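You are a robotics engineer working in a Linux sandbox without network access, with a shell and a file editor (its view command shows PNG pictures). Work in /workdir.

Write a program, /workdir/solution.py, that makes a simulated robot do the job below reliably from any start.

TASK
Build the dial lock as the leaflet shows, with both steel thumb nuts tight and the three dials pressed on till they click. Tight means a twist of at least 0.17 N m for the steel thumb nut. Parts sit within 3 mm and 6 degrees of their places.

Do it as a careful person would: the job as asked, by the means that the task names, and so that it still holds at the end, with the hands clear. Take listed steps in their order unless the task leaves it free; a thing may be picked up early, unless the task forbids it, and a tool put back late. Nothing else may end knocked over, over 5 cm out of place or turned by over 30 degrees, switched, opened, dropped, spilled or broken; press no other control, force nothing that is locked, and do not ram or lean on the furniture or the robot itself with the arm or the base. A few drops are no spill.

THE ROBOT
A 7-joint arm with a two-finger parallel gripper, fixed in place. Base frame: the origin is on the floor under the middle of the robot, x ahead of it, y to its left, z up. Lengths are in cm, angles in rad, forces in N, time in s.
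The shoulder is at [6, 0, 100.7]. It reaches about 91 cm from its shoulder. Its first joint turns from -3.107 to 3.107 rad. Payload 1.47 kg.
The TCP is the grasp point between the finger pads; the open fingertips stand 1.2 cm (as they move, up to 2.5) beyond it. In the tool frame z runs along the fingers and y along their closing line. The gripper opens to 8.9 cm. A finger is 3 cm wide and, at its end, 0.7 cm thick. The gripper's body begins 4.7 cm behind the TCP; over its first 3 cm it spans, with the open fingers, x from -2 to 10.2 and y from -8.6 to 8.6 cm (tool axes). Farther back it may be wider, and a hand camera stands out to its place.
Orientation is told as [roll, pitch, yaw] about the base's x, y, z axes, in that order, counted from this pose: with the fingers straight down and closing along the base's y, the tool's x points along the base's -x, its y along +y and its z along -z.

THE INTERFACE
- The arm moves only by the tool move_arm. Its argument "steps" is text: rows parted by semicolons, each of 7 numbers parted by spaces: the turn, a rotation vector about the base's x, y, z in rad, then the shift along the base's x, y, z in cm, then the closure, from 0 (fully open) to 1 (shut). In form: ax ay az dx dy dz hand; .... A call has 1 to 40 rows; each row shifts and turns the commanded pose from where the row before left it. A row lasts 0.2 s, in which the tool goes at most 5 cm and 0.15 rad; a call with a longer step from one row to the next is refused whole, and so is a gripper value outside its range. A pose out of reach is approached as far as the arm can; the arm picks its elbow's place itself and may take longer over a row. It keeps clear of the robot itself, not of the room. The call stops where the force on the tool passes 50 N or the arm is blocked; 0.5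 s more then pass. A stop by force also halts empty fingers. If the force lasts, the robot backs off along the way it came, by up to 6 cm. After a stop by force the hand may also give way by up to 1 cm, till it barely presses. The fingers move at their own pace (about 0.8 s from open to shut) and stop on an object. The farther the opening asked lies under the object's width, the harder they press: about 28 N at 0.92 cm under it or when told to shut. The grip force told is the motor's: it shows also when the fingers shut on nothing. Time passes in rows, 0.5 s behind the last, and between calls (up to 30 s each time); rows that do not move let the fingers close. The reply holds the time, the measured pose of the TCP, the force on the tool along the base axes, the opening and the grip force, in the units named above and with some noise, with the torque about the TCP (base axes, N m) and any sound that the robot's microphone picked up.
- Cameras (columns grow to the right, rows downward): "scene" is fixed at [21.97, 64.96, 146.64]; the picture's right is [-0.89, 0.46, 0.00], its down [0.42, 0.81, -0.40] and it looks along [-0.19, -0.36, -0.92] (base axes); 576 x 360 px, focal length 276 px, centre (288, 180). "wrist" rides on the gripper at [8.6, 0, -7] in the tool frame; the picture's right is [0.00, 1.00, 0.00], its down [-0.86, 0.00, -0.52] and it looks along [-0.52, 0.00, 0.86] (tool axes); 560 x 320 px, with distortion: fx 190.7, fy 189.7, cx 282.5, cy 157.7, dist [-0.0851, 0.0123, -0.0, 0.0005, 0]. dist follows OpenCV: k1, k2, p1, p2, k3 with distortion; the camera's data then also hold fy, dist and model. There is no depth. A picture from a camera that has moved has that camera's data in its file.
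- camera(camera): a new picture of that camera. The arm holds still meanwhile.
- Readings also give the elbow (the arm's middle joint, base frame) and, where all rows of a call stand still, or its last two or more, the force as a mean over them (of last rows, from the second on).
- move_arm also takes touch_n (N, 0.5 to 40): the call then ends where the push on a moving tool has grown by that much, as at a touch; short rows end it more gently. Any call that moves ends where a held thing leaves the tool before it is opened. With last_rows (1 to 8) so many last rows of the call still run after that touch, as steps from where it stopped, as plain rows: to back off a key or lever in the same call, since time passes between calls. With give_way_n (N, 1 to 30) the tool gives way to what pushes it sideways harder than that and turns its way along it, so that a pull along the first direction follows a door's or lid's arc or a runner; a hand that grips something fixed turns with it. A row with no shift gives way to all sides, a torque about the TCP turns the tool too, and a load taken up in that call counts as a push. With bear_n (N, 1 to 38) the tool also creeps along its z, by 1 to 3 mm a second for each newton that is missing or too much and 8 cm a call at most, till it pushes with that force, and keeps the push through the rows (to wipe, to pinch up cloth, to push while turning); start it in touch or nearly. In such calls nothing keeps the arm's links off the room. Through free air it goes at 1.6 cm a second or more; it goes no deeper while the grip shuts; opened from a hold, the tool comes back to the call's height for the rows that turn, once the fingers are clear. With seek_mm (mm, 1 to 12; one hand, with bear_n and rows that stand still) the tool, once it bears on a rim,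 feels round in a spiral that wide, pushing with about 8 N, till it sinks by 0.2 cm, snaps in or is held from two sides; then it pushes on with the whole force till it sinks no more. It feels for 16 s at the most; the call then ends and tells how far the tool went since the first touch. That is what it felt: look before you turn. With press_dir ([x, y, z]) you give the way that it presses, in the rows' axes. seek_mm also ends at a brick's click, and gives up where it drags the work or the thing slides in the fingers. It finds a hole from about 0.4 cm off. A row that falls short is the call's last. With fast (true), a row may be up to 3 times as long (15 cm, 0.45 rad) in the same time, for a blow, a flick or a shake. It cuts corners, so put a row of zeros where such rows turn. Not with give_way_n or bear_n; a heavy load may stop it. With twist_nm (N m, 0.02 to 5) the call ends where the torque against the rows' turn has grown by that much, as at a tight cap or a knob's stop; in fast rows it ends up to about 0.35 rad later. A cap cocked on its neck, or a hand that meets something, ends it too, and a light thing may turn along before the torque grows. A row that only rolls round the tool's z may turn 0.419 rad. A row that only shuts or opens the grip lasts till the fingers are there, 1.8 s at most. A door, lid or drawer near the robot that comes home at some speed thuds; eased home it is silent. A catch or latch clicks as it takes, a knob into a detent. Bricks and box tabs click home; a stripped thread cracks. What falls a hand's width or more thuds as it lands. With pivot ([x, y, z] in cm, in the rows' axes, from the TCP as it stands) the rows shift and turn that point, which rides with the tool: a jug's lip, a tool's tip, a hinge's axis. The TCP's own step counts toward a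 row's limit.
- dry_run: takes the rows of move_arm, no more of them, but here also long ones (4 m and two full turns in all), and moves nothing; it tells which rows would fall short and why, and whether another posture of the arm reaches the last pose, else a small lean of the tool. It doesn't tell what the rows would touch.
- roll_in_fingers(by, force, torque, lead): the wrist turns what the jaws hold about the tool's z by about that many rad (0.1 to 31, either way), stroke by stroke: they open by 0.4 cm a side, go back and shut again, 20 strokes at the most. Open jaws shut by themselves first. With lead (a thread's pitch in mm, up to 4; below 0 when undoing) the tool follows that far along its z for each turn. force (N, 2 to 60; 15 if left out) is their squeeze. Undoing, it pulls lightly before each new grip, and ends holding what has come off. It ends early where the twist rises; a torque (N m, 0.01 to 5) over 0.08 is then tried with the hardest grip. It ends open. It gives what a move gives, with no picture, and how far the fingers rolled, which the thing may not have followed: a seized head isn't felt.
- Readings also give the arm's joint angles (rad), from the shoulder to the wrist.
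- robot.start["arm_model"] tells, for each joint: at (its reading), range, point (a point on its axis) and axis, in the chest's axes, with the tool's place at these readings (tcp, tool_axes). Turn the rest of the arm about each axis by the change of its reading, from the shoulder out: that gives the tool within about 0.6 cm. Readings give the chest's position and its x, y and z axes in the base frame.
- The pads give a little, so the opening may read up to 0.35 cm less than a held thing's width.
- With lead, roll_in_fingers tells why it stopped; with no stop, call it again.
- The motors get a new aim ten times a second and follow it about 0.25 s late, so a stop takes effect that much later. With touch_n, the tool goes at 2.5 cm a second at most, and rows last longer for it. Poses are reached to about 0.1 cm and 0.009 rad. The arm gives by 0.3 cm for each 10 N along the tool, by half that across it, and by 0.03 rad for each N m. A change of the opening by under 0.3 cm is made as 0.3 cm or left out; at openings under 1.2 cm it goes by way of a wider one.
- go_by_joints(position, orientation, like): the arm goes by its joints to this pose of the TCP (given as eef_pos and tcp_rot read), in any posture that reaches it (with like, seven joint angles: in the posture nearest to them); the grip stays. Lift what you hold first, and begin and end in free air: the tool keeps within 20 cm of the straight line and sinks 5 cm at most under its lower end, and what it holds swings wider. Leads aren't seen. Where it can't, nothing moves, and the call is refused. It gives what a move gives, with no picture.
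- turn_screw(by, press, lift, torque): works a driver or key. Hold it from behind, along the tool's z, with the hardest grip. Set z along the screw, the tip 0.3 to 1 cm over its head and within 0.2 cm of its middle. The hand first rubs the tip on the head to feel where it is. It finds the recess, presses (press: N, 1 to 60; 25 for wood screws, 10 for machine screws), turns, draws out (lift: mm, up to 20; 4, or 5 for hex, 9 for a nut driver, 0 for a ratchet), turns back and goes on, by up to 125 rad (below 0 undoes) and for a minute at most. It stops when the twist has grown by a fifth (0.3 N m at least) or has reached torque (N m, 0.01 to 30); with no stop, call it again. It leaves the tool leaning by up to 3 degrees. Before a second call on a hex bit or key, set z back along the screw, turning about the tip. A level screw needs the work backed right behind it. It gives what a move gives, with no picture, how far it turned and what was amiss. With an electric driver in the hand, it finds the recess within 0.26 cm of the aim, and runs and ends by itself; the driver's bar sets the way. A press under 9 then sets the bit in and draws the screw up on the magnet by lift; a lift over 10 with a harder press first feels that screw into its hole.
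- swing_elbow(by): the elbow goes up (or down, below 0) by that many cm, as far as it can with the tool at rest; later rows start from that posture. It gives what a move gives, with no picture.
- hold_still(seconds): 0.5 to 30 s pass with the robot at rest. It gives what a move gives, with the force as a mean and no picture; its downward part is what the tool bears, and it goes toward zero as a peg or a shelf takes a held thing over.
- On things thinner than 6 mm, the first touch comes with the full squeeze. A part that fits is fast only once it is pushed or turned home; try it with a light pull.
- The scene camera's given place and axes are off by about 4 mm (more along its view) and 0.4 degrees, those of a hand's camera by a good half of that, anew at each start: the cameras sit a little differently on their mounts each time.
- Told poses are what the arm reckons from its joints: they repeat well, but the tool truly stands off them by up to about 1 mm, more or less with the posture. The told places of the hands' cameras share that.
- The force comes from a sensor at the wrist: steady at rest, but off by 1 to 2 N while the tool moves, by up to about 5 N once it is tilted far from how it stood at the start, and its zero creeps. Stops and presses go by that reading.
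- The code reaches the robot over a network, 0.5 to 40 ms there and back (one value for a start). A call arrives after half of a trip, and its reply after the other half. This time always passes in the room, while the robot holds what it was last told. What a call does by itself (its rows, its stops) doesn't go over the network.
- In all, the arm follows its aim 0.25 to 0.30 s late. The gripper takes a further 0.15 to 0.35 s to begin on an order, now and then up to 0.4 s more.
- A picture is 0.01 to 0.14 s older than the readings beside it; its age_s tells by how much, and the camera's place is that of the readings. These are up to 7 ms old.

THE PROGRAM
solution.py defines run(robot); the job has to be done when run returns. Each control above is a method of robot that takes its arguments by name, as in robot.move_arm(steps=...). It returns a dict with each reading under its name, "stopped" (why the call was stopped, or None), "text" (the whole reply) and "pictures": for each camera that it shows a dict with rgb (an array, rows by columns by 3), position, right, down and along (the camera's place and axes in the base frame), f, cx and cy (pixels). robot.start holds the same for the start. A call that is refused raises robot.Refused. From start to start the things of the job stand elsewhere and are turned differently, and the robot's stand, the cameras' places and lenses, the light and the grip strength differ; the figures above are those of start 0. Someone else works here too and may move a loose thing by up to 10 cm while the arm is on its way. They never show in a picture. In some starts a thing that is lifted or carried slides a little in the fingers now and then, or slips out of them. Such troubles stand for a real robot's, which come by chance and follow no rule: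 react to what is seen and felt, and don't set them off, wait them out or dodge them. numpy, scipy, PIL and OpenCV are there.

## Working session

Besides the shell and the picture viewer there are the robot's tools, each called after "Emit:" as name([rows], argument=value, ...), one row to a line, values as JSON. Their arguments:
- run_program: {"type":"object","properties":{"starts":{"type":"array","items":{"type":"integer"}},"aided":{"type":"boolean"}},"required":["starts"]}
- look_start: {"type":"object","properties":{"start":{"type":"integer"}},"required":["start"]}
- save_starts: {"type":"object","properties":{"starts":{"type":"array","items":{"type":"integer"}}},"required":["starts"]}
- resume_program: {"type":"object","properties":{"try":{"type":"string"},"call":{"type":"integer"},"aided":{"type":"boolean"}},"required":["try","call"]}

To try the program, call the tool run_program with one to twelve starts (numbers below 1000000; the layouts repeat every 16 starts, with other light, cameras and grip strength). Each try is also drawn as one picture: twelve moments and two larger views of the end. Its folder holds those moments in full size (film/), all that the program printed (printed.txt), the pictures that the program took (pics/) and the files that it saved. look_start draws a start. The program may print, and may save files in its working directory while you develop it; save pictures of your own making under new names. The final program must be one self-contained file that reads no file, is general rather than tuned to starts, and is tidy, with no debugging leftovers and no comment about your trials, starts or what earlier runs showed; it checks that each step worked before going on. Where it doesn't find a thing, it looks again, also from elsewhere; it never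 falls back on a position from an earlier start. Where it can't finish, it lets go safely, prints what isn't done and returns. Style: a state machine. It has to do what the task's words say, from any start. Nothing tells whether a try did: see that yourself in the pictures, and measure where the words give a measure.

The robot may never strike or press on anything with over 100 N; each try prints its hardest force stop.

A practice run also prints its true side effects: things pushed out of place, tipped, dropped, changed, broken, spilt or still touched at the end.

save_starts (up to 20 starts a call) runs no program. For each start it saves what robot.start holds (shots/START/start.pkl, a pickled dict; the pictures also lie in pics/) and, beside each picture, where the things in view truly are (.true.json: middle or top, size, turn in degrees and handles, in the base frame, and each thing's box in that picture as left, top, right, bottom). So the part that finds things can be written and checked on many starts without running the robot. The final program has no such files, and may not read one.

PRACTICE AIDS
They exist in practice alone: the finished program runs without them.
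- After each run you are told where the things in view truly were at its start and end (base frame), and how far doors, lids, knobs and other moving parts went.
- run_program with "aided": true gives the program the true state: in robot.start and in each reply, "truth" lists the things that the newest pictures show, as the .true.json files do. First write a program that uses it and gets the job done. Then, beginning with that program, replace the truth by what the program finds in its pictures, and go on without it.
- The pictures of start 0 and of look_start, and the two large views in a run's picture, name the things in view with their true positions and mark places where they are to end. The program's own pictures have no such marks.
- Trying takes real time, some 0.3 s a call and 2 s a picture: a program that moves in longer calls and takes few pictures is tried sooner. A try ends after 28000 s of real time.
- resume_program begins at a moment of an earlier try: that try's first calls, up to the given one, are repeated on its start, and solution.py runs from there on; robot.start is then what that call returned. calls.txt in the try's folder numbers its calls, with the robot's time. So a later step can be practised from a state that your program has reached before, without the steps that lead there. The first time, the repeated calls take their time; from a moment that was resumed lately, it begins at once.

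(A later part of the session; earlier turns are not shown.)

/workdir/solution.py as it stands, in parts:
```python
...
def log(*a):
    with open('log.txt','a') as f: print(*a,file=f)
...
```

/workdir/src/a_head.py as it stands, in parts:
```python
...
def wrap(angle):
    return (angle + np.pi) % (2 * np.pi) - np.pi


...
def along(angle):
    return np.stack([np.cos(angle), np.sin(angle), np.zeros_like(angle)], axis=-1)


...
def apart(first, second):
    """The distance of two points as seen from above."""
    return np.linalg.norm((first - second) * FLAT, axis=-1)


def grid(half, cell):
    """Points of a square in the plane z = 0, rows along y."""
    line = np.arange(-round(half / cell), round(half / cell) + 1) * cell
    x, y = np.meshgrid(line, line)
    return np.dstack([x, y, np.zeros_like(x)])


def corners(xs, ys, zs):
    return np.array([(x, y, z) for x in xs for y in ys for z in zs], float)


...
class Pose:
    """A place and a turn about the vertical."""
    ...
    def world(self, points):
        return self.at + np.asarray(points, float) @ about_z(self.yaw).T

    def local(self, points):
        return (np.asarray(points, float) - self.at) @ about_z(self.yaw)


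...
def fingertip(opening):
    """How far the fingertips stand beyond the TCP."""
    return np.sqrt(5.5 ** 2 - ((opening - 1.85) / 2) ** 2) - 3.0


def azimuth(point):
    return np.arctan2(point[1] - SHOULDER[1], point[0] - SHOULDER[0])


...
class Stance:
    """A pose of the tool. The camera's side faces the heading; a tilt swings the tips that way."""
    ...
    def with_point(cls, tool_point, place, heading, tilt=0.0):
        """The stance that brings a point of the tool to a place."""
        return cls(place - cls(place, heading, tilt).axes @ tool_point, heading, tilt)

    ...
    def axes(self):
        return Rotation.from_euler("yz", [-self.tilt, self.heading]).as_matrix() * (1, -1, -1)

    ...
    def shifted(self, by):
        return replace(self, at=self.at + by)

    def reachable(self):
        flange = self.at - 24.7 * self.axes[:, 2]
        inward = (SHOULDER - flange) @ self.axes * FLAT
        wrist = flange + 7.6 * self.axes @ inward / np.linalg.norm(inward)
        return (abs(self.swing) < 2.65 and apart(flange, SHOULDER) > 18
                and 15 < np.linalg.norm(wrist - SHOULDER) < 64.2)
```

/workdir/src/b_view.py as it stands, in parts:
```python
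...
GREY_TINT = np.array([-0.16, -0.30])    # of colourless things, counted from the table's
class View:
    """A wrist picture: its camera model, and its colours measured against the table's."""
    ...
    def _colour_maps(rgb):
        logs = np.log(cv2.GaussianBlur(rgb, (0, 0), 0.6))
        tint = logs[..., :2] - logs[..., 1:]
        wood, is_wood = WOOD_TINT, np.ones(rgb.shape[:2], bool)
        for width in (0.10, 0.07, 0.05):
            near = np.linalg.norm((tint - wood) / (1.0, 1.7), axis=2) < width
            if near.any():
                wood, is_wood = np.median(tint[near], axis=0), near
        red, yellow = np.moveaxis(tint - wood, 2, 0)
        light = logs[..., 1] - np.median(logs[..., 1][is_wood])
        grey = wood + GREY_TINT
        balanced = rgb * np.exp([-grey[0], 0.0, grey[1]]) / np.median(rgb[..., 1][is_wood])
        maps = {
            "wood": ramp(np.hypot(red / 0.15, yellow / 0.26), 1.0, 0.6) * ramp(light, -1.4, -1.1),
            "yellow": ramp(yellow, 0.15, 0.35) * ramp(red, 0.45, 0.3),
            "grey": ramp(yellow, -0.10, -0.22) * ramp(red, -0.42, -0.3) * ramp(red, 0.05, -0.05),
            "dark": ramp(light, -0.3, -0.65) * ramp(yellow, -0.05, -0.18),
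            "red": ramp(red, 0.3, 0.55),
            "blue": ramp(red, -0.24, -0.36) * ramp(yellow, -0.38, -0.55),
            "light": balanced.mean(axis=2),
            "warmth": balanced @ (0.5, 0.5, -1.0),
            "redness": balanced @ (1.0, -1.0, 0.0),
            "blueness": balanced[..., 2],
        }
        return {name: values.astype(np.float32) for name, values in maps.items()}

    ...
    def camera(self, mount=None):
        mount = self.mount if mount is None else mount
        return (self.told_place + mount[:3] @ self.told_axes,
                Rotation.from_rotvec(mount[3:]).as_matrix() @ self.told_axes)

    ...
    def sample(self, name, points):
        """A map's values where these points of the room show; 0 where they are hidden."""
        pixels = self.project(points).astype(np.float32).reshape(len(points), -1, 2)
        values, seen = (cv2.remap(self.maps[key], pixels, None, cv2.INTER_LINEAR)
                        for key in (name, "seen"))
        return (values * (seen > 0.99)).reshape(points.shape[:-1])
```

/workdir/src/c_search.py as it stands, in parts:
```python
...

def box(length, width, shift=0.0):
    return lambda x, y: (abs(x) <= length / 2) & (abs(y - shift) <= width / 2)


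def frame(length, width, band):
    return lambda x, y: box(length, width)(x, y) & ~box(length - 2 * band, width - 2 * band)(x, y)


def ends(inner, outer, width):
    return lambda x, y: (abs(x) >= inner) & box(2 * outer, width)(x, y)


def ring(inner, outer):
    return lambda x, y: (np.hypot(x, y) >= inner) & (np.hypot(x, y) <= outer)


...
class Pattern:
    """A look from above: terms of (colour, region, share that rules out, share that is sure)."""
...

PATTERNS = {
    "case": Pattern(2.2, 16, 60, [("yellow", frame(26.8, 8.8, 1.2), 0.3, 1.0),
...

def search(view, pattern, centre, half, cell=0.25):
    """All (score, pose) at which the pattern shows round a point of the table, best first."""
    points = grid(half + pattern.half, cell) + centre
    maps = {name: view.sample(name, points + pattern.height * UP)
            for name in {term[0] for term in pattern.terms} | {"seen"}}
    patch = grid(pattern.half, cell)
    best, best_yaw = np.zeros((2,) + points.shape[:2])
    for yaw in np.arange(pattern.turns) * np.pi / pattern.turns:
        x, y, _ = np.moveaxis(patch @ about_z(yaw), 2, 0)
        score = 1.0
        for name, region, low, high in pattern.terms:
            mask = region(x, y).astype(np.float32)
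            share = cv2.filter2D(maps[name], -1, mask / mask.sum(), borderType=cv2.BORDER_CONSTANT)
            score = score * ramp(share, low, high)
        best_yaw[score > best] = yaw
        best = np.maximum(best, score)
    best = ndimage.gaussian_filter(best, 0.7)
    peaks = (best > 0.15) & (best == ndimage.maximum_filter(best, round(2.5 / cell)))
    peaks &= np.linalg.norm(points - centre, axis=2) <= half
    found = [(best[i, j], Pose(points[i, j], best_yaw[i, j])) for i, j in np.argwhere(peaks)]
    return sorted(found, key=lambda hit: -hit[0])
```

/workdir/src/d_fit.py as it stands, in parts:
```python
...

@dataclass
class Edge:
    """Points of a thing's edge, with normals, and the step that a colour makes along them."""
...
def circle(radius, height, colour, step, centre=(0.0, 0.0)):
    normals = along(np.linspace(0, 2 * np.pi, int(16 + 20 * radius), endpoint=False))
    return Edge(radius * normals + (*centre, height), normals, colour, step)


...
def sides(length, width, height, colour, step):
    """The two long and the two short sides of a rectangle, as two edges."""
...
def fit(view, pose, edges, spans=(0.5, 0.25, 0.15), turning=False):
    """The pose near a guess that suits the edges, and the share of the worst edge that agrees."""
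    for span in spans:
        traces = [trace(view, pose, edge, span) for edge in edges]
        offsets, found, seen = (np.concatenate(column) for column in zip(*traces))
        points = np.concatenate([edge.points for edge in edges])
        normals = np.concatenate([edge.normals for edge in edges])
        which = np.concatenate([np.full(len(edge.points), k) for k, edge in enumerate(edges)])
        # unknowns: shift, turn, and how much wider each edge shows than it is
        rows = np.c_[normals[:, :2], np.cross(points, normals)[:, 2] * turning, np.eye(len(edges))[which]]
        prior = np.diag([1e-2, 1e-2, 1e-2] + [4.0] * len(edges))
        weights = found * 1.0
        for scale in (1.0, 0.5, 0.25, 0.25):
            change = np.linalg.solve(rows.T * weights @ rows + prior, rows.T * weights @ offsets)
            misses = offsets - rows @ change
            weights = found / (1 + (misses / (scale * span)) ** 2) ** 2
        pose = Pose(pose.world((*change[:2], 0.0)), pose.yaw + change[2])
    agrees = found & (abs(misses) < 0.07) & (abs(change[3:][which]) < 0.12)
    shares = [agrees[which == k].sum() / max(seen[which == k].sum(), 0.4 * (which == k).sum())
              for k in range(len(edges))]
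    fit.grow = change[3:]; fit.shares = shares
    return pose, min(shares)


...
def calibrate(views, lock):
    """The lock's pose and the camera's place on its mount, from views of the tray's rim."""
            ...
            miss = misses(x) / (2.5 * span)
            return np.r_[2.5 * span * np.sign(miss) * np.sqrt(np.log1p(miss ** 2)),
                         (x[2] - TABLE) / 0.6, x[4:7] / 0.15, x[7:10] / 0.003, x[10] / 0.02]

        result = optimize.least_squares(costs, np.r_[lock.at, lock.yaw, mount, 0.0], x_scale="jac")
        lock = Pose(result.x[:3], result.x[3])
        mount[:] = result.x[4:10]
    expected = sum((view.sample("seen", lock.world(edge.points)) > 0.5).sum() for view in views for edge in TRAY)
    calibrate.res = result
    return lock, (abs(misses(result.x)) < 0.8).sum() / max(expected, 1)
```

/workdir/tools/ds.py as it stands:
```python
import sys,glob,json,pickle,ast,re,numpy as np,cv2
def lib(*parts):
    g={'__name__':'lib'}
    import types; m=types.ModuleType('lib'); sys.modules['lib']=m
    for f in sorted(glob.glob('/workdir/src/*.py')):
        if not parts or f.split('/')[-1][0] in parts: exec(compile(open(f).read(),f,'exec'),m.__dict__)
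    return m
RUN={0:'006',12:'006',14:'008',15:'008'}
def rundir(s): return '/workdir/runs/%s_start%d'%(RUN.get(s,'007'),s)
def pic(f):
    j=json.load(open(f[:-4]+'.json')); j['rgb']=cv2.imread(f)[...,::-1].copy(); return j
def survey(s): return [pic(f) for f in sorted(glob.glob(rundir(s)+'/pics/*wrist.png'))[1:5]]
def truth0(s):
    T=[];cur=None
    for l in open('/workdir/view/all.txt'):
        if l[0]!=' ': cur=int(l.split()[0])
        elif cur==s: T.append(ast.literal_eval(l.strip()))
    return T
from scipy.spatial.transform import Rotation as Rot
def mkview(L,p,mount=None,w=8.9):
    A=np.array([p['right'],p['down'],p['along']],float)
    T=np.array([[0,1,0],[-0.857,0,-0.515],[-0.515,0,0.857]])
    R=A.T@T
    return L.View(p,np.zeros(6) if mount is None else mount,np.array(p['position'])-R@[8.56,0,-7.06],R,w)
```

View /workdir/view/a.png

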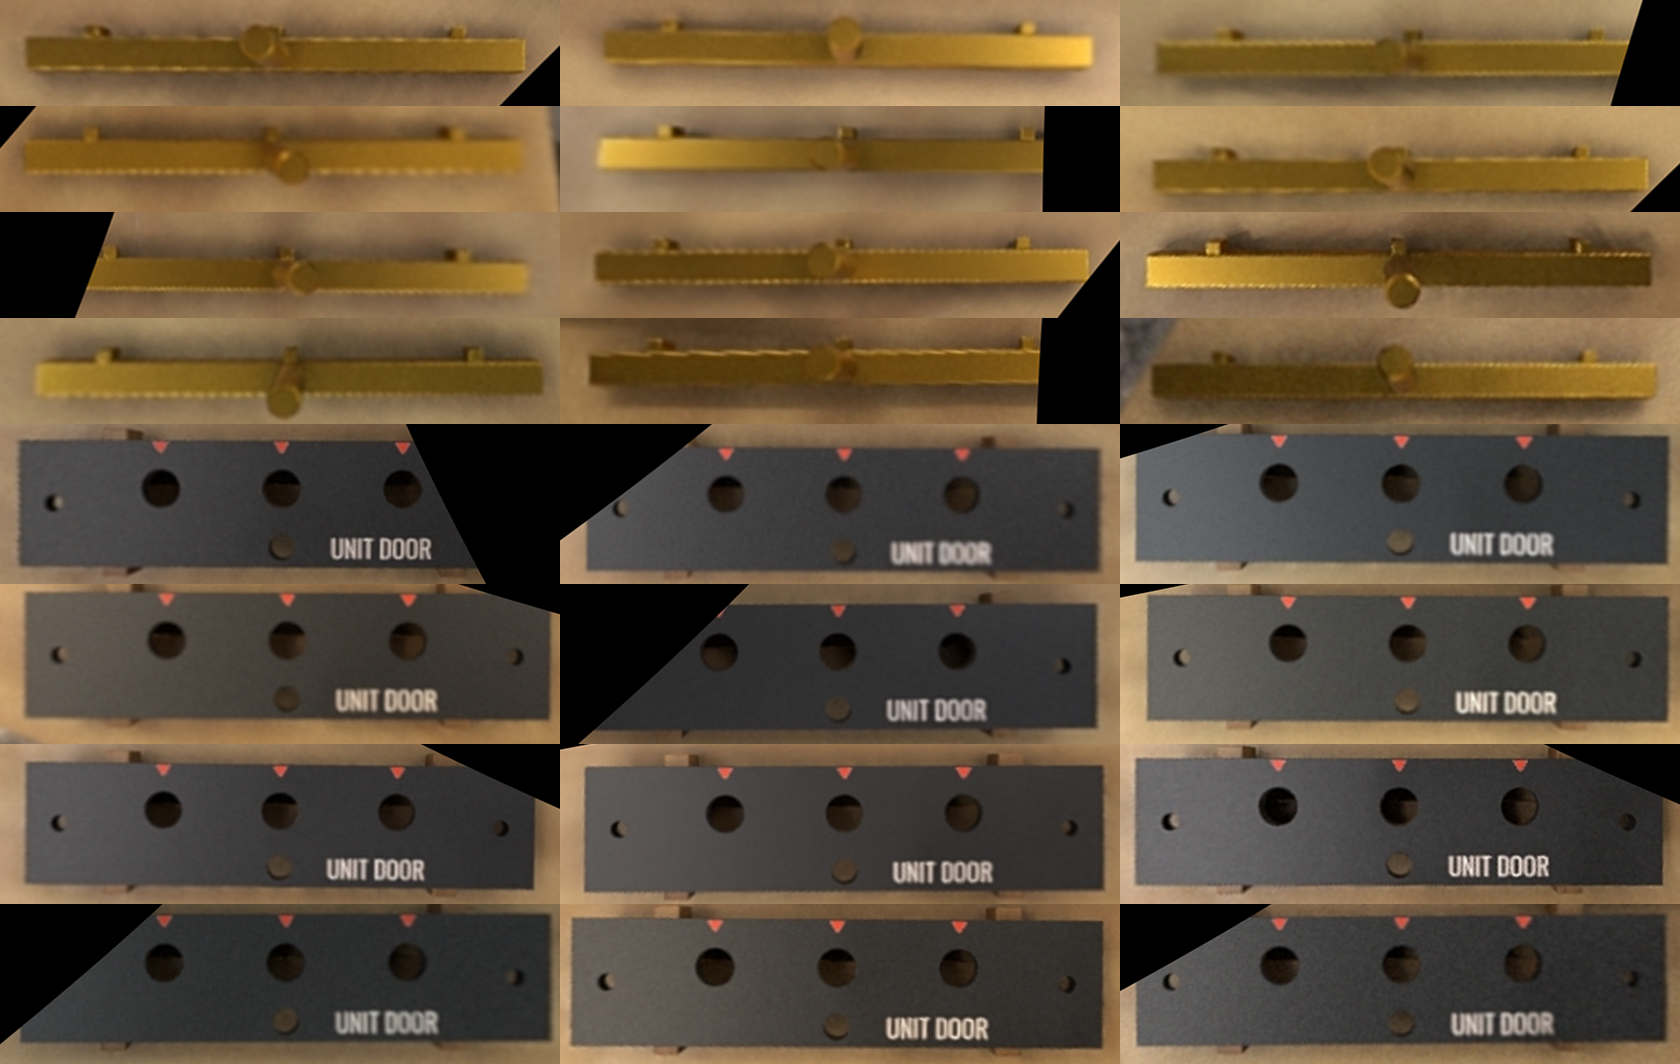

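```bash
cd /workdir && python3 - <<'E'
s=open('src/b_view.py').read()
s=s.replace('''            "blueness": balanced[..., 2],
''','''            "blueness": balanced[..., 2],
            "brass": balanced @ (0.0, 1.0, -np.exp(-GREY_TINT[1])),
''')
open('src/b_view.py','w').write(s)
s=open('src/c_search.py').read()
a=s.index('PATTERNS = {'); b=s.index('def search(')
s=s[:a]+'''def disc_pattern(colour, radius, height):
    return Pattern(height, 3.5, 1, [(colour, ring(0, radius), 0.3, 1.0), (colour, ring(2.3, 3.1), 0.4, 0.1),
                                    ("wood", ring(2.0, 2.8), 0.2, 0.7)])


CASE = Pattern(2.2, 16, 60, [("yellow", frame(26.8, 8.8, 1.2), 0.3, 1.0), ("grey", box(22, 4), 0.4, 0.9),
                             ("yellow", frame(31, 13, 1.2), 0.5, 0.1)])
DARK_PLATE = Pattern(1.8, 15, 60, [("dark", box(23.0, 5.0), 0.5, 1.0), ("dark", ends(9, 11.3, 5.0), 0.4, 0.9),
                                   ("dark", frame(28, 9.6, 1.2), 0.6, 0.1)])
BRASS_ROD = Pattern(0.7, 10, 90, [("yellow", box(14.4, 0.8), 0.4, 1.0), ("yellow", ends(5.5, 7.3, 0.8), 0.3, 0.8),
                                  ("yellow", ends(8.2, 9.6, 0.8), 0.75, 0.1),
                                  ("wood", frame(17, 3.8, 0.7), 0.15, 0.6)])
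RED_DISC = disc_pattern("red", 1.5, 0.8)
BLUE_DISC = disc_pattern("blue", 1.5, 0.8)
GREY_DISC = disc_pattern("grey", 1.2, 1.4)


'''+s[b:]
s=s.replace("@dataclass\nclass Pattern","@dataclass(eq=False)\nclass Pattern").replace(' | {"seen"}}','}')
s=s.replace("def box(length, width, shift=0.0):\n    return lambda x, y: (abs(x) <= length / 2) & (abs(y - shift) <= width / 2)","def box(length, width):\n    return lambda x, y: (abs(x) <= length / 2) & (abs(y) <= width / 2)")
s=s.replace("peaks = (best > 0.15)","peaks = (best > 0.25)")
open('src/c_search.py','w').write(s)
s=open('src/d_fit.py').read()
s=s.replace("    fit.grow = change[3:]; fit.shares = shares\n","    note('fit', grow=change[3:], shares=shares)\n").replace("    calibrate.res = result\n","")
open('src/d_fit.py','w').write(s)
E
cat > src/e_parts.py <<'E'

# ---------------------------------------------------------------- the kit, as the leaflet shows it

@dataclass(eq=False)
class Kind:
    """A sort of part: how it looks and how it is held."""
    name: str
    pattern: Pattern
    edges: list
    size: tuple                 # length, width, height
    grip: float                 # width between the pads
    tips: float                 # height of the fingertips over its underside
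    headings: tuple = ()        # the tool's headings in the part's frame; any if empty
    rests: tuple = (0.0,)       # heights over the table at which it may lie

    @property
    def round(self):
        return not self.headings


def wheel(name, pattern, rim_colour, rim_step, bore_colour):
    edges = [circle(1.7, 0.8, rim_colour, rim_step), circle(0.31, 2.6, bore_colour, 0.2)]
    return Kind(name + " code wheel", pattern, edges, (3.4, 3.4, 2.6), 1.55, 1.4)


RED = wheel("red", RED_DISC, "redness", -0.2, "redness")
WHITE = wheel("white", GREY_DISC, "blueness", -0.15, "light")
BLUE = wheel("blue", BLUE_DISC, "warmth", 0.2, "blueness")
BAR = Kind("locking bar", BRASS_ROD, sides(15.0, 1.0, 0.9, "brass", -0.1), (15.0, 1.8, 3.2), 0.87, 1.45,
           headings=(np.pi / 2, -np.pi / 2))
COVER = Kind("cover", DARK_PLATE, sides(24.0, 5.8, 0.6, "warmth", 0.05), (24.0, 5.8, 0.6), 5.8, -0.25,
             headings=(0.0, np.pi), rests=(1.4, 0.0))
NUT = Kind("steel thumb nut", GREY_DISC,
           [circle(1.22, 1.4, "warmth", 0.05), circle(0.31, 1.4, "blueness", 0.1)], (2.45, 2.45, 1.4), 2.4, 0.35)
DIAL = Kind("dial", GREY_DISC, [circle(1.53, 1.65, "warmth", 0.05)], (3.2, 3.2, 1.7), 3.15, 0.6)
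WHEELS = (RED, WHITE, BLUE)
KINDS = WHEELS + (NUT, DIAL, BAR, COVER)


@dataclass(eq=False)
class Step:
    """A part's place in the lock's frame. The heights are those of its underside."""
    kind: Kind
    x: float
    y: float
    entry: float                # above this it touches nothing
    rest: float                 # it slides down to here
    home: float                 # and ends here


AXLES = (-5.5, 0.0, 5.5)
STEPS = ([Step(kind, x, 0.7, 5.9, 2.2, 2.2) for kind, x in zip(WHEELS, AXLES)]
         + [Step(BAR, 0.0, -2.03, 4.0, 2.2, 2.2), Step(COVER, 0.0, 0.0, 6.2, 3.7, 3.5)]
         + [Step(NUT, x, 0.0, 5.4, 4.72, 4.1) for x in (-10.4, 10.4)]
         + [Step(DIAL, x, 0.7, 5.9, 4.96, 4.85) for x in AXLES])


def notch_yaw(view, pose, kind):
    """The turn of a code wheel; its notch lies along its own y."""
    rim = kind.edges[0]
    angles = np.radians(np.arange(0, 360, 2))
    outside = view.sample(rim.colour, pose.at + 1.53 * along(angles) + rim.points[0] * UP) / rim.step
    return angles[ndimage.gaussian_filter1d(outside, 3, mode="wrap").argmax()] - np.pi / 2


def right_way_round(view, pose, colour, marks):
    """The pose, or its half turn, that has the marks of that colour at these points."""
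    spots = np.array(marks)[:, None] + grid(0.1, 0.05).reshape(-1, 3)
    turns = [pose, Pose(pose.at, pose.yaw + np.pi)]
    shown = [view.sample(colour, turn.world(spots)).mean() for turn in turns]
    note('way', shown=shown)
    return turns[int(np.argmax(shown))] if abs(shown[0] - shown[1]) > 0.25 else None


def measure(view, kind, guess, table):
    """The pose of a part that stands upright near the guess, or None if it is not that part."""
    spans = (0.6, 0.3, 0.15) if kind.round else (0.9, 0.45, 0.2, 0.15)
    pose, share = max((fit(view, Pose(guess.at * FLAT + (table + rest) * UP, guess.yaw), kind.edges, spans,
                           turning=not kind.round) for rest in kind.rests), key=lambda result: result[1])
    note('measure', kind=kind.name, pose=pose, share=share)
    if share < 0.55:
        return None
    if kind in WHEELS:
        return Pose(pose.at, notch_yaw(view, pose, kind))
    if kind is BAR:
        return right_way_round(view, pose, "yellow", [(x, 0.72, 0.85) for x in (-5.5, 5.5)])
    if kind is COVER:
        return right_way_round(view, pose, "red", [(x, 2.65, 0.6) for x in AXLES])
    if kind is DIAL:
        face = view.sample("light", pose.world(grid(0.7, 0.1) + 1.7 * UP))
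        return pose if face.min() > 0.65 * np.median(face) else None
    return pose


class Chart:
    """What the pictures show of the table round the lock: where it is bare, and where it is built up."""
    HALF, CELL = 56.0, 0.5

    def __init__(self, lock):
        self.lock = lock
        self.points = lock.world(grid(self.HALF, self.CELL))
        self.bare = np.zeros(self.points.shape[:2], bool)
        self.table = self.bare.copy()
        self.height = np.zeros(self.bare.shape)

    def add(self, view):
        wood = ndimage.binary_opening(view.sample("wood", self.points) > 0.5, np.ones((2, 2)))
        self.bare = np.where(view.sample("seen", self.points) > 0.5, wood, self.bare)
        self.table |= wood
        labels, _ = ndimage.label(self.table)
        top = labels == np.bincount(labels[labels > 0], minlength=1).argmax()
        hull = np.zeros(top.shape, np.uint8)
        cv2.fillConvexPoly(hull, cv2.convexHull(np.argwhere(top.T).astype(np.int32)), 1)
        # A wide thing on the table behind the lock is taken for a leaflet, which leans back from its foot.
        behind = self.lock.local(self.points)[..., 1] > 6.0
        wide = ndimage.maximum_filter(ndimage.minimum_filter(~top, 24), 24) & behind
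        depth = np.cumsum(wide & (hull > 0), axis=0) * self.CELL
        self.height = ndimage.maximum_filter(np.minimum(2.2 * depth, 27.0) * wide, 5)

    def cells(self, points):
        index = np.round((self.lock.local(points)[..., :2] + self.HALF) / self.CELL).astype(int)
        index = np.clip(index, 0, len(self.points) - 1)
        return index[..., 1], index[..., 0]

    def clears(self, stance, opening):
        """Whether the hand keeps off the leaflets in this stance."""
        hand = np.r_[corners((-1.5, 1.5), (-opening / 2 - 1, opening / 2 + 1), [2.5]),
                     corners((-2.0, 2.0), (-8.6, 0.0, 8.6), [-4.7]),
                     corners((6.0, 10.2), (-4.5, 0.0, 4.5), (-4.7, -9.0)),
                     corners([-4.5], (-5.0, 5.0), (-8.0, -16.0))]
        points = stance.at + hand @ stance.axes.T
        height = self.height[self.cells(points)]
        return bool(np.all((height == 0) | (points[:, 2] - self.lock.at[2] > height)))

    def room(self):
        """For each cell, the distance to the nearest thing or edge of the table."""
        return ndimage.distance_transform_edt(self.bare) * self.CELL

E
cat > src/f_arm.py <<'E'

# ---------------------------------------------------------------- moving

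LEVEL_AXES = np.diag([-1.0, 1.0, -1.0])     # the tool's axes at roll, pitch and yaw 0


def between(start, end, step, start_heading=None):
    """Stances along the straight way to the end, turning so that the last joint stays in range."""
    first = azimuth(start.at) + start.swing if start_heading is None else start_heading
    turn = azimuth(end.at) + end.swing - first
    count = max(np.linalg.norm(end.at - start.at) / step, np.hypot(turn, end.tilt - start.tilt) / 0.11, 0.5)
    shares = np.linspace(0, 1, int(np.ceil(count - 1e-6)) + 1)[1:]
    return [Stance(start.at + share * (end.at - start.at), first + share * turn,
                   start.tilt + share * (end.tilt - start.tilt)) for share in shares]


class Arm:
    """The robot, with the pose that it was last told and the readings of its last reply."""

    def __init__(self, robot):
        self.robot = robot
        self.mount = np.zeros(6)
        self.heard = ""
        self.take(robot.start)
        self.closure = 1.0 if self.squeezing else np.clip(1 - self.opening / FULL_OPENING, 0, 1)

    def take(self, reply, anew=True):
        """Reads a reply. With anew, the robot goes on from where it stands, not from what it was told."""
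        self.reply = reply
        self.at = np.array(reply["eef_pos"], float)
        self.axes = Rotation.from_euler("xyz", reply["tcp_rot"]).as_matrix() @ LEVEL_AXES
        self.opening = float(np.clip(reply["width"], 0, FULL_OPENING))
        self.squeezing = reply["grip_force"] > 5
        self.heard += " ".join(line for line in reply["text"].splitlines() if line.startswith("heard"))
        if anew:
            self.aim, self.aim_axes = self.at, self.axes

    @property
    def stance(self):
        x = self.aim_axes[:, 0]
        return Stance(self.aim, np.arctan2(x[1], x[0]), np.arcsin(x[2]))

    def _row(self, at, axes):
        turn = Rotation.from_matrix(axes @ self.aim_axes.T).as_rotvec()
        row = " ".join(f"{value:.6f}" for value in (*turn, *(at - self.aim), self.closure))
        self.aim, self.aim_axes = at, axes
        return row

    def go(self, *stances, step=4.0, **guard):
        """Moves through the stances. Gives why it was stopped, or None."""
        start = self.stance
        rough = azimuth(start.at) - self.reply["joint angles"][6]
        path = between(start, stances[0], step, rough + wrap(start.heading - rough))
        for first, second in zip(stances, stances[1:]):
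            path += between(first, second, step)
        path += [] if guard else path[-1:]
        for first in range(0, len(path), 40):
            rows = ";".join(self._row(stance.at, stance.axes) for stance in path[first:first + 40])
            reply = self.robot.move_arm(steps=rows, **guard)
            self.take(reply, anew=bool(reply["stopped"]))
            if reply["stopped"]:
                return reply["stopped"]
        if not guard:
            # A lasting difference between aim and reading is taken up bit by bit.
            lag = Rotation.from_matrix(self.axes @ self.aim_axes.T).as_rotvec()
            self.aim = self.aim + 0.3 * (self.at - self.aim)
            self.aim_axes = Rotation.from_rotvec(0.3 * lag).as_matrix() @ self.aim_axes
        return None

    def settle(self, stance):
        """Comes to the stance again and again until the readings agree with it."""
        for attempt in range(5):
            turn = Rotation.from_matrix(self.axes @ stance.axes.T).magnitude()
            if apart(self.at, stance.at) < 0.04 and turn < 0.004:
                break
            aside = Stance(stance.at + 0.4 * UP, stance.heading + 0.04 * (-1) ** attempt, stance.tilt)
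            if self.go(aside, stance):
                break

    def touch_down(self, depth, force=4.0, step=0.15):
        """Sinks by that much at most. Tells whether it was stopped."""
        return bool(self.go(self.stance.shifted(-depth * UP), step=step, touch_n=force))

    def seek(self, millimetres, force=8.0):
        rows = ";".join([self._row(self.aim, self.aim_axes)] * 3)
        self.take(self.robot.move_arm(steps=rows, bear_n=force, seek_mm=millimetres))

    def aim_opening(self, opening):
        """Sets the opening that the fingers take during the next move."""
        self.closure = float(np.clip(1 - opening / FULL_OPENING, 0, 1))

    def open_to(self, opening):
        self.aim_opening(opening)
        reply = self.robot.move_arm(steps=self._row(self.aim, self.aim_axes))
        self.take(reply, anew=bool(reply["stopped"]))

    def look(self):
        picture = self.robot.camera(camera="wrist")["pictures"]["wrist"]
        note('look', arm=self)
        return View(picture, self.mount, self.at, self.axes, self.opening)

E
cat > src/g_job.py <<'E'

# ---------------------------------------------------------------- the job

CARRY = 7.4         # things and fingertips travel this high over the table, clear of the built lock
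LOOK_TILT = 0.3


class Trouble(Exception):
    """The job can't go on."""


@dataclass
class Sighting:
    pattern: Pattern
    pose: Pose
    score: float
    kind: Kind = None           # known once it has been seen from close by


@dataclass
class Hold:
    """A part in the fingers."""
    kind: Kind
    offset: np.ndarray          # its frame's origin in the tool frame
    turn: float                 # the tool's heading in its frame
    tilt: float
    origin: Pose                # where it was taken from
    width: float = 0.0

    def stance_for(self, pose):
        return Stance.with_point(self.offset, pose.at, pose.yaw + self.turn, self.tilt)


class Job:
    """A state machine: each state is a method that returns the next state, or None at the end."""

    def __init__(self, robot):
        self.robot = robot
        self.arm = Arm(robot)
        self.steps = list(STEPS)        # those still to do
        self.lock = self.chart = self.part = self.view = self.hold = None
        self.sightings = []
        self.surveys = self.attempts = 0

    def run(self):
        state = self.unfold
        try:
            while state:
                note('state', name=state.__name__, job=self)
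                state = state()
        except (Trouble, self.robot.Refused) as trouble:
            print("Stopped:", trouble)
        for step in self.steps:
            print(f"Not done: {step.kind.name} at X = {step.x:+.1f} cm")

    # ---- helpers

    @property
    def step(self):
        return self.steps[0]

    @property
    def table(self):
        return self.lock.at[2] if self.lock else TABLE

    def seat(self, height, step=None):
        step = step or self.step
        return Pose(self.lock.world((step.x, step.y, height)), self.lock.yaw)

    def fits(self, stance, opening=FULL_OPENING):
        return stance.reachable() and (self.chart is None or self.chart.clears(stance, opening))

    def travel(self, goal):
        """Rises, crosses over and sinks to the goal, in front of the leaflets. Gives why it was stopped."""
        start = self.arm.stance
        under = -(start.axes @ self.hold.offset)[2] if self.hold else 0.0
        level = self.table + CARRY + max(under, 2.6)
        up, over = (end.shifted(max(level - end.at[2], 0.0) * UP) for end in (start, goal))
        way = [up, over]
        for limit in (4.0, -2.0, -8.0) if self.chart else ():
            path = [stance for first, second in zip(way, way[1:]) for stance in between(first, second, 3.0)]
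            if all(self.chart.clears(stance, self.arm.opening) for stance in path[:-1]):
                break
            back = along(self.lock.yaw - np.pi / 2)
            way = [up, *(end.shifted(max(self.lock.local(end.at)[1] - limit, 0.0) * back) for end in (up, over)),
                   over]
        return self.arm.go(*way, goal)

    def look_from(self, eye, headings, tilts=(LOOK_TILT, 0.5, 0.65, 0.0)):
        """A picture with the camera at that place, in the first stance that fits; None if none does."""
        for heading in headings:
            for tilt in tilts:
                stance = Stance.with_point(CAMERA, eye, heading, tilt)
                if self.fits(stance):
                    self.arm.aim_opening(FULL_OPENING)
                    if self.travel(stance):
                        raise Trouble("the arm was stopped on its way")
                    return self.arm.look()
        return None

    def look_down_on(self, pose, kind):
        """A picture from straight over a part, with a long part lying across it."""
        outward = azimuth(pose.at)
        if kind.round:
            headings = outward + np.array([0.0, 0.8, -0.8, 1.6, -1.6, 2.3, -2.3])
        else:
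            across = pose.yaw + np.pi / 2 + np.array([0.0, np.pi])
            across = across[np.argsort(abs(wrap(across - outward)))]
            headings = np.r_[across, across + 0.6, across - 0.6, outward]
        height = 19.0 if kind.round else 22.0
        return self.look_from(pose.at * FLAT + (self.table + height) * UP, headings)

    def survey_from(self, angle, radius, swing=0.0):
        eye = SHOULDER * FLAT + radius * along(angle) + (self.table + 39.0) * UP
        return self.look_from(eye, [angle + swing], [NADIR_TILT])

    def note_sightings(self, view):
        """Replaces what was known of the area in this picture by what it shows."""
        self.chart.add(view)
        wanted = {step.kind.pattern for step in self.steps}
        for pattern in wanted:
            for score, pose in search(view, pattern, self.lock.at, 46.0, cell=0.3):
                x, y, _ = abs(self.lock.local(pose.at))
                if (x < 14.0 and y < 5.0) or self.chart.height[self.chart.cells(pose.at)] > 6.0:
                    continue
                same = [old for old in self.sightings if old.pattern is pattern and apart(old.pose.at, pose.at) < 2.2]
                if not same:
                    self.sightings.append(Sighting(pattern, pose, score))
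                elif score > same[0].score and not same[0].kind:
                    same[0].pose, same[0].score = pose, score

    def holding(self):
        return abs(self.arm.opening - self.hold.width) < 0.3

    # ---- states: getting to know the table

    def unfold(self):
        """Takes a posture with the elbow up and the last joint in its middle."""
        self.arm.aim_opening(FULL_OPENING)
        start = self.arm.stance
        self.arm.go(start.shifted(max(TABLE + 34.0 - start.at[2], 0.0) * UP))
        stance = Stance(SHOULDER * FLAT + 40.0 * along(0.5) + (TABLE + 31.0) * UP, 0.5, NADIR_TILT)
        angles = Rotation.from_matrix(stance.axes @ LEVEL_AXES).as_euler("xyz")
        self.arm.take(self.robot.go_by_joints(position=stance.at.tolist(), orientation=angles.tolist(),
                                              like=[0.5, -0.5, 0.0, 2.4, 0.0, 0.7, 0.0]))
        return self.find_case

    def find_case(self):
        best = (0.0, None)
        for angle, radius in [(0.6, 40), (0.0, 38), (1.1, 40), (-0.6, 40), (0.6, 48), (0.0, 48), (1.7, 40), (-1.2, 40)]:
            view = self.survey_from(angle, radius)
            ahead = SHOULDER * FLAT + 52.0 * along(angle) + TABLE * UP
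            best = max([best] + search(view, CASE, ahead, 34.0, cell=0.3), key=lambda hit: hit[0])
            note('case', score=best[0], pose=best[1])
            if best[0] > 0.5:
                break
        pose = best[1]
        if pose is None:
            raise Trouble("the lock's case was not found")
        facing = np.cos(pose.yaw + np.pi / 2 - azimuth(pose.at)) > 0
        self.lock = Pose(pose.at, wrap(pose.yaw if facing else pose.yaw + np.pi))
        self.chart = Chart(self.lock)
        for turn in (-0.55, 0.55, 0.0):
            self.note_sightings(self.survey_from(azimuth(pose.at) + turn, 36.0))
        note('chart', job=self)
        return self.measure_case

    def measure_case(self):
        """Views of the tray from opposite sides tell both its place and the camera's on its mount."""
        views = []
        for x, swing, tilt, height in [(-5.0, 1.57, LOOK_TILT, 19.0), (-8.0, 1.57, 0.0, 17.0),
                                       (0.0, 0.0, LOOK_TILT, 19.0), (0.0, 0.0, 0.0, 17.0),
                                       (8.0, -1.57, 0.0, 17.0), (5.0, -1.57, LOOK_TILT, 19.0)]:
            view = self.look_from(self.lock.world((x, 0.0, height)), [self.lock.yaw + np.pi / 2 + swing], [tilt])
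            views += [view] if view else []
        self.lock, share = calibrate(views, self.lock)
        note('lock', pose=self.lock, share=share, mount=self.arm.mount, views=len(views))
        if share < 0.6:
            raise Trouble("the lock's case could not be measured")
        return self.begin_step

    def begin_step(self):
        if not self.steps:
            return self.withdraw
        self.surveys = self.attempts = 0
        return self.find_part

    def survey(self):
        """Looks over the table again, each time from another place."""
        places = [(0.0, 36, 0.0), (-0.55, 36, 0.0), (0.55, 36, 0.0), (-0.3, 50, 0.0), (0.3, 50, 0.0),
                  (0.3, 40, -1.5), (-0.3, 40, 1.5), (-0.9, 42, 0.0), (0.9, 42, 0.0)]
        if self.surveys >= 2 * len(places):
            raise Trouble(f"no {self.step.kind.name} was found")
        turn, radius, swing = places[self.surveys % len(places)]
        self.surveys += 1
        view = self.survey_from(azimuth(self.lock.at) + turn, radius, swing)
        if view:
            self.note_sightings(view)
        return self.find_part

    def find_part(self):
        """Examines the likeliest sighting from close by."""
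        kind = self.step.kind
        options = [seen for seen in self.sightings if seen.pattern is kind.pattern and seen.kind in (None, kind)]
        if not options:
            return self.survey
        sighting = max(options, key=lambda seen: (seen.kind is kind, seen.score))
        self.sightings = [seen for seen in self.sightings if seen is not sighting]
        guess = sighting.pose
        for _ in range(3):
            view = self.look_down_on(guess, kind)
            hits = search(view, kind.pattern, guess.at * FLAT + self.table * UP, 4.0, cell=0.15) if view else []
            if not hits:
                return self.find_part
            before, guess = guess, min(hits, key=lambda hit: apart(hit[1].at, guess.at) - 2 * hit[0])[1]
            if apart(before.at, guess.at) < (1.5 if kind.round else 0.9) and abs(np.sin(before.yaw - guess.yaw)) < 0.3:
                break
        for other in KINDS:
            pose = measure(view, other, guess, self.table) if other.pattern is kind.pattern else None
            if pose and other is kind:
                self.part, self.view = pose, view
                return self.pick
            if pose:
                self.sightings.append(Sighting(kind.pattern, pose, 1.0, other))
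                break
        return self.find_part

    # ---- states: handling a part

    def crowding(self, heading, gap):
        """The share of the room under the fingers that the picture doesn't show as bare table."""
        kind = self.step.kind
        x, y = np.meshgrid(np.linspace(-1.9, 1.9, 20), kind.grip / 2 + np.linspace(0, gap + 1.4, 12))
        spots = np.dstack([x, y, np.zeros_like(x)])
        spots = Pose(self.part.at * FLAT + self.table * UP, heading).world(np.r_[spots, -spots])
        x, y, _ = np.moveaxis(self.part.local(spots), -1, 0)
        length, width = 1.12 * np.array(kind.size[:2]) + 0.5
        own = ring(0, width / 2)(x, y) if kind.round else box(length, width)(x, y)
        return np.mean((self.view.sample("wood", spots) < 0.4) & ~own)

    def plan_hold(self):
        """The best way to take the part: (hold, gap of the fingers, whether it can go straight to its place)."""
        kind, part = self.step.kind, self.part
        tips = max(kind.tips, self.table + 0.15 - part.at[2])
        all_round = np.radians(np.arange(0, 360, 5))
        plans = []
        for turn in kind.headings + tuple(all_round if kind is not COVER else ()):
            for gap in (0.6, 0.35):
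                crowding = self.crowding(part.yaw + turn, gap)
                for tilt in (0.0, 0.2, 0.35, 0.5, 0.65, 0.8) if kind is not COVER else (0.0,):
                    # A tilted finger stands on one corner, which has to keep off the table.
                    lift = max(tips, tips - 0.2 + 1.5 * np.sin(tilt))
                    tcp = lift * UP - fingertip(kind.grip) * Stance(UP, 0.0, tilt).axes[:, 2]
                    tcp[0] += 0.6 * np.sin(tilt)
                    hold = Hold(kind, -tcp @ Stance(UP, 0.0, tilt).axes, turn, tilt, part)
                    stance = hold.stance_for(part)
                    if self.fits(stance, kind.grip + 2 * gap) and stance.shifted(3.0 * UP).reachable():
                        break
                else:
                    continue
                placing = self.placing_hold(hold).stance_for(self.seat(self.step.home))
                direct = tilt == 0 and (kind.round or turn in kind.headings) and self.fits(placing, kind.grip + 2)
                cost = 60 * crowding + (0.6 - gap) + 0.1 * abs(stance.swing)
                cost += 0.15 * abs(placing.swing) if direct else 1.5 + tilt
                plans.append((cost, hold, gap, direct))
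        if not plans:
            raise Trouble(f"the {kind.name} is out of reach")
        note('plan', best=min(plans, key=lambda plan: plan[0]))
        return min(plans, key=lambda plan: plan[0])[1:]

    @staticmethod
    def placing_hold(hold):
        """Nuts and dials may sit at any turn, so they are put on with the fingers closing along the lock."""
        return replace(hold, turn=np.pi / 2) if hold.kind in (NUT, DIAL) else hold

    def look_again(self, pose):
        self.hold = None
        self.sightings.append(Sighting(self.step.kind.pattern, pose, 1.0, self.step.kind))
        return self.find_part

    def pick(self):
        self.attempts += 1
        kind, arm = self.step.kind, self.arm
        if self.attempts > 10:
            raise Trouble(f"the {kind.name} could not be put in place")
        hold, gap, direct = self.plan_hold()
        stance = hold.stance_for(self.part)
        above = stance.shifted((kind.size[2] - kind.tips + 2.2) * UP)
        arm.aim_opening(kind.grip + 2 * gap)
        self.travel(above)
        arm.settle(above)
        pose, share = fit(arm.look(), self.part, kind.edges[:1], (0.4, 0.2), turning=not kind.round)
        note('hover', moved=self.part.local(pose.at), share=share, turn=pose.yaw - self.part.yaw)
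        if share < 0.3 or apart(pose.at, self.part.at) > 0.25:
            return self.look_again(self.part)
        if arm.go(stance, step=0.4, touch_n=5.0):
            arm.go(above)
            return self.look_again(self.part)
        arm.open_to(0.0)
        if abs(arm.opening - kind.grip) > 0.3:
            arm.open_to(kind.grip + 2 * gap)
            return self.look_again(self.part)
        # The pads centre the part between them; in the other directions it stays where it was seen.
        hold.offset = (self.part.at - arm.at) @ arm.axes * (1, 0, 1)
        hold.width = arm.opening
        self.hold = hold
        note('held', hold=hold, view=arm.look())
        return self.bring if direct else self.bring_nearer

    def bring_nearer(self):
        """Sets a part that was awkward to take on a bare spot within easy reach."""
        kind, chart = self.hold.kind, self.chart
        room = chart.room()
        spots = chart.points.reshape(-1, 3)
        reach = apart(spots, SHOULDER)
        spots = spots[(room.ravel() > 3.0) & (reach > 34) & (reach < 62)]
        best = None
        for spot in spots[::3]:
            pose = Pose(spot * FLAT + self.table * UP, azimuth(spot) - (self.hold.turn if kind.round else np.pi / 2))
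            span = pose.world(np.linspace(-0.5, 0.5, 7)[:, None] * (kind.size[0] - kind.size[1], 0, 0))
            cost = apart(spot, self.arm.at) - 12 * min(room[chart.cells(span)].min(), 6.0)
            if (best is None or cost < best[0]) and self.fits(self.hold.stance_for(pose)) \
                    and self.fits(Stance(pose.at + 3 * UP, azimuth(spot))):
                best = (cost, pose)
        if best is None:
            raise Trouble("there is no bare spot on the table")
        self.hold.origin = best[1]
        return self.set_down

    def set_down(self):
        hold, arm = self.hold, self.arm
        stance = hold.stance_for(hold.origin)
        self.travel(stance.shifted(1.5 * UP))
        if not self.holding():
            return self.dropped
        arm.touch_down(2.2, force=3.0, step=0.1)
        arm.open_to(hold.width + 1.2)
        return self.look_again(hold.origin)

    def dropped(self):
        note('dropped', job=self)
        where = Pose(self.arm.at, self.hold.origin.yaw)
        return self.look_again(where)

    def bring(self):
        self.hold = self.placing_hold(self.hold)
        stance = self.hold.stance_for(self.seat(self.step.entry + 0.5))
        self.travel(stance)
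        if not self.holding():
            return self.dropped
        self.arm.settle(stance)
        note('over', hold=self.hold, view=self.arm.look())
        return self.insert

    def underside(self):
        """The height of the held part's underside over the table."""
        return (self.arm.at + self.arm.axes @ self.hold.offset)[2] - self.table

    def insert(self):
        step, arm = self.step, self.arm
        offsets = [(0, 0), (0, -0.08), (0, 0.08), (0.1, 0), (-0.1, 0), (0, -0.16), (0, 0.16)]
        for k, (x, y) in enumerate(offsets if step.kind is BAR else offsets[:1] * 2):
            stance = self.hold.stance_for(Pose(self.seat(step.entry + 0.3).world((x, y, 0)), self.lock.yaw))
            if k:
                arm.go(arm.stance.shifted((stance.at[2] - arm.at[2]) * UP), stance)
                arm.settle(stance)
            arm.touch_down(self.underside() - step.rest + 0.4)
            note('down', left=self.underside() - step.rest, k=k)
            if self.underside() > step.rest + 0.25 and step.kind is not BAR:
                arm.seek(3 + 3 * k)
                note('sought', left=self.underside() - step.rest)
            if not self.holding():
                return self.dropped
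            if abs(self.underside() - step.rest) < 0.25:
                return {NUT: self.tighten, DIAL: self.press}.get(step.kind, self.let_go)
        return self.set_down

    def tighten(self):
        arm, turned = self.arm, 0.0
        for _ in range(8):
            arm.take(self.robot.roll_in_fingers(by=6 * np.pi, force=15, torque=0.25, lead=1.0))
            turned += arm.reply.get("fingers rolled", 0.0)
            if arm.reply["stopped"] or "twist" in arm.reply["text"]:
                break
        note('tight', turned=turned, text=arm.reply['text'][-200:])
        return self.let_go

    def press(self):
        arm = self.arm
        arm.open_to(DIAL.grip + 1.0)
        self.hold = None
        top = self.seat(self.step.rest + DIAL.size[2] + fingertip(0.0)).at
        above = Stance(top + 0.8 * UP, arm.stance.heading)
        arm.go(above)
        arm.open_to(0.0)
        arm.heard = ""
        for force in (12, 20, 30, 38):
            arm.touch_down(2.6, force, step=0.1)
            note('press', force=force, z=arm.at[2] - top[2], heard=arm.heard)
            if "snap" in arm.heard:
                break
        arm.go(above)
        return self.check

    def let_go(self):
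        self.arm.open_to(self.step.kind.grip + 1.2)
        self.hold = None
        return self.check

    def check(self):
        note('placed', view=self.look_down_on(self.seat(self.step.home), self.step.kind))
        self.steps.pop(0)
        return self.begin_step

    def withdraw(self):
        self.survey_from(azimuth(self.lock.at), 36.0)
        return None


def run(robot):
    Job(robot).run()
E
cat > tools/hooks.py <<'E'


# ======== dev hooks
import pickle as _pk, traceback as _tb
_S = {'n': 0, 'truth': {}, 'rec': [], 'robot': None}
np.set_printoptions(precision=3, suppress=True, linewidth=250)
def _log(*a):
    with open('log.txt', 'a') as f: print(*a, file=f)
def _fmt(v):
    if isinstance(v, Pose): return 'Pose(%s,%.1f)' % (np.round(v.at, 2), np.degrees(wrap(v.yaw)))
    if isinstance(v, Hold): return 'Hold(%s turn %.0f tilt %.2f w %.2f)' % (np.round(v.offset, 2), np.degrees(v.turn), v.tilt, v.width)
    if isinstance(v, (View, Job, Arm)): return ''
    if isinstance(v, (tuple, list)): return '(' + ','.join(_fmt(x) for x in v) + ')'
    if isinstance(v, (float, np.floating)): return '%.3f' % v
    return str(v)
def note(tag, **kw):
    if tag == 'look':
        a = kw['arm']; _S['rec'].append(dict(n=_S['n'], at=a.at, axes=a.axes, opening=a.opening, mount=a.mount.copy(), truth=_S.get('last'), state=_S.get('state'), notes=[]))
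        return
    if tag == 'state':
        j = kw['job']; _S['state'] = (kw['name'], j.steps[0].kind.name if j.steps else '', len(j.steps)); _S['job'] = j
        _log('== [%d t%.0f]' % (_S['n'], j.arm.reply['time']), *_S['state']); return
    if tag == 'chart':
        j = kw['job']; c = j.chart
        cv2.imwrite('chart.png', np.dstack([c.bare * 120, c.table * 120, c.height * 9]).astype(np.uint8)[::-1])
        _log('  sightings', [(s.pattern.terms[0][0], *np.round(j.lock.local(s.pose.at)[:2]).astype(int).tolist(), round(float(s.score), 2)) for s in j.sightings]); return
    if _S['rec']:
        _S['rec'][-1]['notes'].append((tag, {k: ((v.at, v.yaw) if isinstance(v, Pose) else (v.kind.name, v.offset, v.turn, v.tilt, v.width) if isinstance(v, Hold) else v)
                                              for k, v in kw.items() if isinstance(v, (Pose, Hold, float, int, str, np.ndarray))}))
    extra = ''
    if _S.get('last') and tag in ('measure', 'held', 'over', 'placed', 'slid'):
        j = _S['job']; ref = kw['pose'].at if tag == 'measure' else j.seat(0).at if tag == 'placed' else j.arm.at
        T = [t for t in _S['last'] if 'rest' not in t['name']]
        if T and not (tag == 'measure' and kw['share'] < .55):
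            key = j.step.kind.name.split()[-1]; T = [t for t in T if tag == 'measure' or t['name'].endswith(key)] or T
            t = min(T, key=lambda t: apart(np.array(t['centre']), ref)); c = np.array(t['centre'])
            if tag == 'measure': d = kw['pose'].local(c)
            elif tag == 'placed': d = j.lock.local(c) - (j.step.x, j.step.y, 0)
            else: d = (c - j.arm.at) @ j.arm.axes
            extra = ' TRUE %s d=%s yaw %s tilt %s' % (t['name'], np.round(d, 2), t['yaw'], t['tilt'])
    if tag != 'fit' or _S.get('fits'): _log('  ', tag, *('%s=%s' % (k, _fmt(v)) for k, v in kw.items() if _fmt(v)), extra)
class _Proxy:
    def __init__(s, r): s._r = r; s.start = r.start; s.Refused = r.Refused
    def __getattr__(s, name):
        f = getattr(s._r, name)
        def call(**kw):
            _S['n'] += 1; o = f(**kw)
            if name == 'camera': _S['last'] = o.get('truth')
            else:
                txt = ' / '.join(l for l in o['text'].split('\n') if l.startswith(('stopped', 'heard', 'the tool went', 'fingers rolled')) or ':' not in l)
                if txt: _log('     #%d' % _S['n'], name, {k: v for k, v in kw.items() if k != 'steps'}, o.get('eef_pos'), 'F', o.get('force'), 'w', o.get('width'), '|', txt.replace('; the commanded pose is now the measured one', '').replace('the force on the tool changed by as much as was asked', 'touch'))
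            return o
        return call
_run = run
def run(robot):
    try: _run(_Proxy(robot))
    except Exception: _log(_tb.format_exc()); raise
    finally: _pk.dump(_S['rec'], open('rec.pkl', 'wb'))
E
cat > tools/build.py <<'E'
import sys,glob,re
src=''.join(open(f).read() for f in sorted(glob.glob('/workdir/src/*.py')))
if sys.argv[1:]==['final']:
    src=''.join(l for l in src.splitlines(True) if not l.lstrip().startswith('note('))
    src=re.sub(r'\n{4,}','\n\n\n',src)
else:
    src+=open('/workdir/tools/hooks.py').read()
    for f in sys.argv[1:]: src+='\n'+open(f).read()
compile(src,'solution.py','exec'); open('/workdir/solution.py','w').write(src); print(len(src.splitlines()),'lines')
E
sed -i "s/import types; m=types.ModuleType('lib'); sys.modules\['lib'\]=m/import types; m=types.ModuleType('lib'); sys.modules['lib']=m; m.note=lambda *a,**k: m.notes.append((a[0],k)); m.notes=[]/" tools/ds.py
python3 tools/build.py
```

```text
1094 lines
```

Emit:
run_program(starts=[14], aided=true)

```text
start 14: the program ran to its end; ended at 189 s after 105 calls; force stops 0; side effects: dl bar is still touched; picture: runs/014_start14/film.png
truly, at the start (base frame, cm): red code wheel middle [43.2, -1.2, 75.3], turned 64.0 degrees; white code wheel middle [57.1, 21.1, 75.3], turned 74.0 degrees; blue code wheel middle [57.3, -0.2, 75.3], turned 11.0 degrees; locking bar middle [32.2, -22.7, 75.6], turned 32.0 degrees; black lock cover middle [40.9, 20.3, 75.7], turned -90.0 degrees; number dial middle [44.8, -21.6, 74.8], turned -49.0 degrees; number dial middle [32.9, 6.4, 74.8], turned -46.0 degrees; number dial middle [52.3, -21.5, 74.8], turned -150.0 degrees; steel thumb nut middle [41.4, -7.4, 74.7], turned 38.0 degrees; steel thumb nut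 middle [57.4, -7.8, 74.7], turned 170.0 degrees; leaflet middle [77.0, -4.5, 87.3], turned -74.0 degrees
truly, at the end (base frame, cm): red code wheel middle [50.7, 6.0, 77.5], turned -90.0 degrees; white code wheel middle [50.7, 0.5, 77.5], turned -90.0 degrees; blue code wheel middle [50.7, -5.0, 77.5], turned -91.0 degrees; locking bar middle [32.1, -22.7, 75.6], turned 32.0 degrees; black lock cover middle [40.9, 20.3, 75.7], turned -90.0 degrees; number dial middle [44.8, -21.6, 74.8], turned -49.0 degrees; number dial middle [32.9, 6.4, 74.8], turned -46.0 degrees; number dial middle [52.3, -21.5, 74.8], turned -150.0 degrees; steel thumb nut middle [41.4, -7.4, 74.7], turned 38.0 degrees; steel thumb nut middle [57.4, -7.8, 74.7], turned 170.0 degrees; cover rest middle [40.9, 20.3, 74.7], turned -90.0 degrees
Stopped: there is no bare spot on the table
Not done: locking bar at X = +0.0 cm
Not done: cover at X = +0.0 cm
Not done: steel thumb nut at X = -10.4 cm
Not done: steel thumb nut at X = +10.4 cm
Not done: dial at X = -5.5 cm
Not done: dial at X = +0.0 cm
Not done: dial at X = +5.5 cm
```

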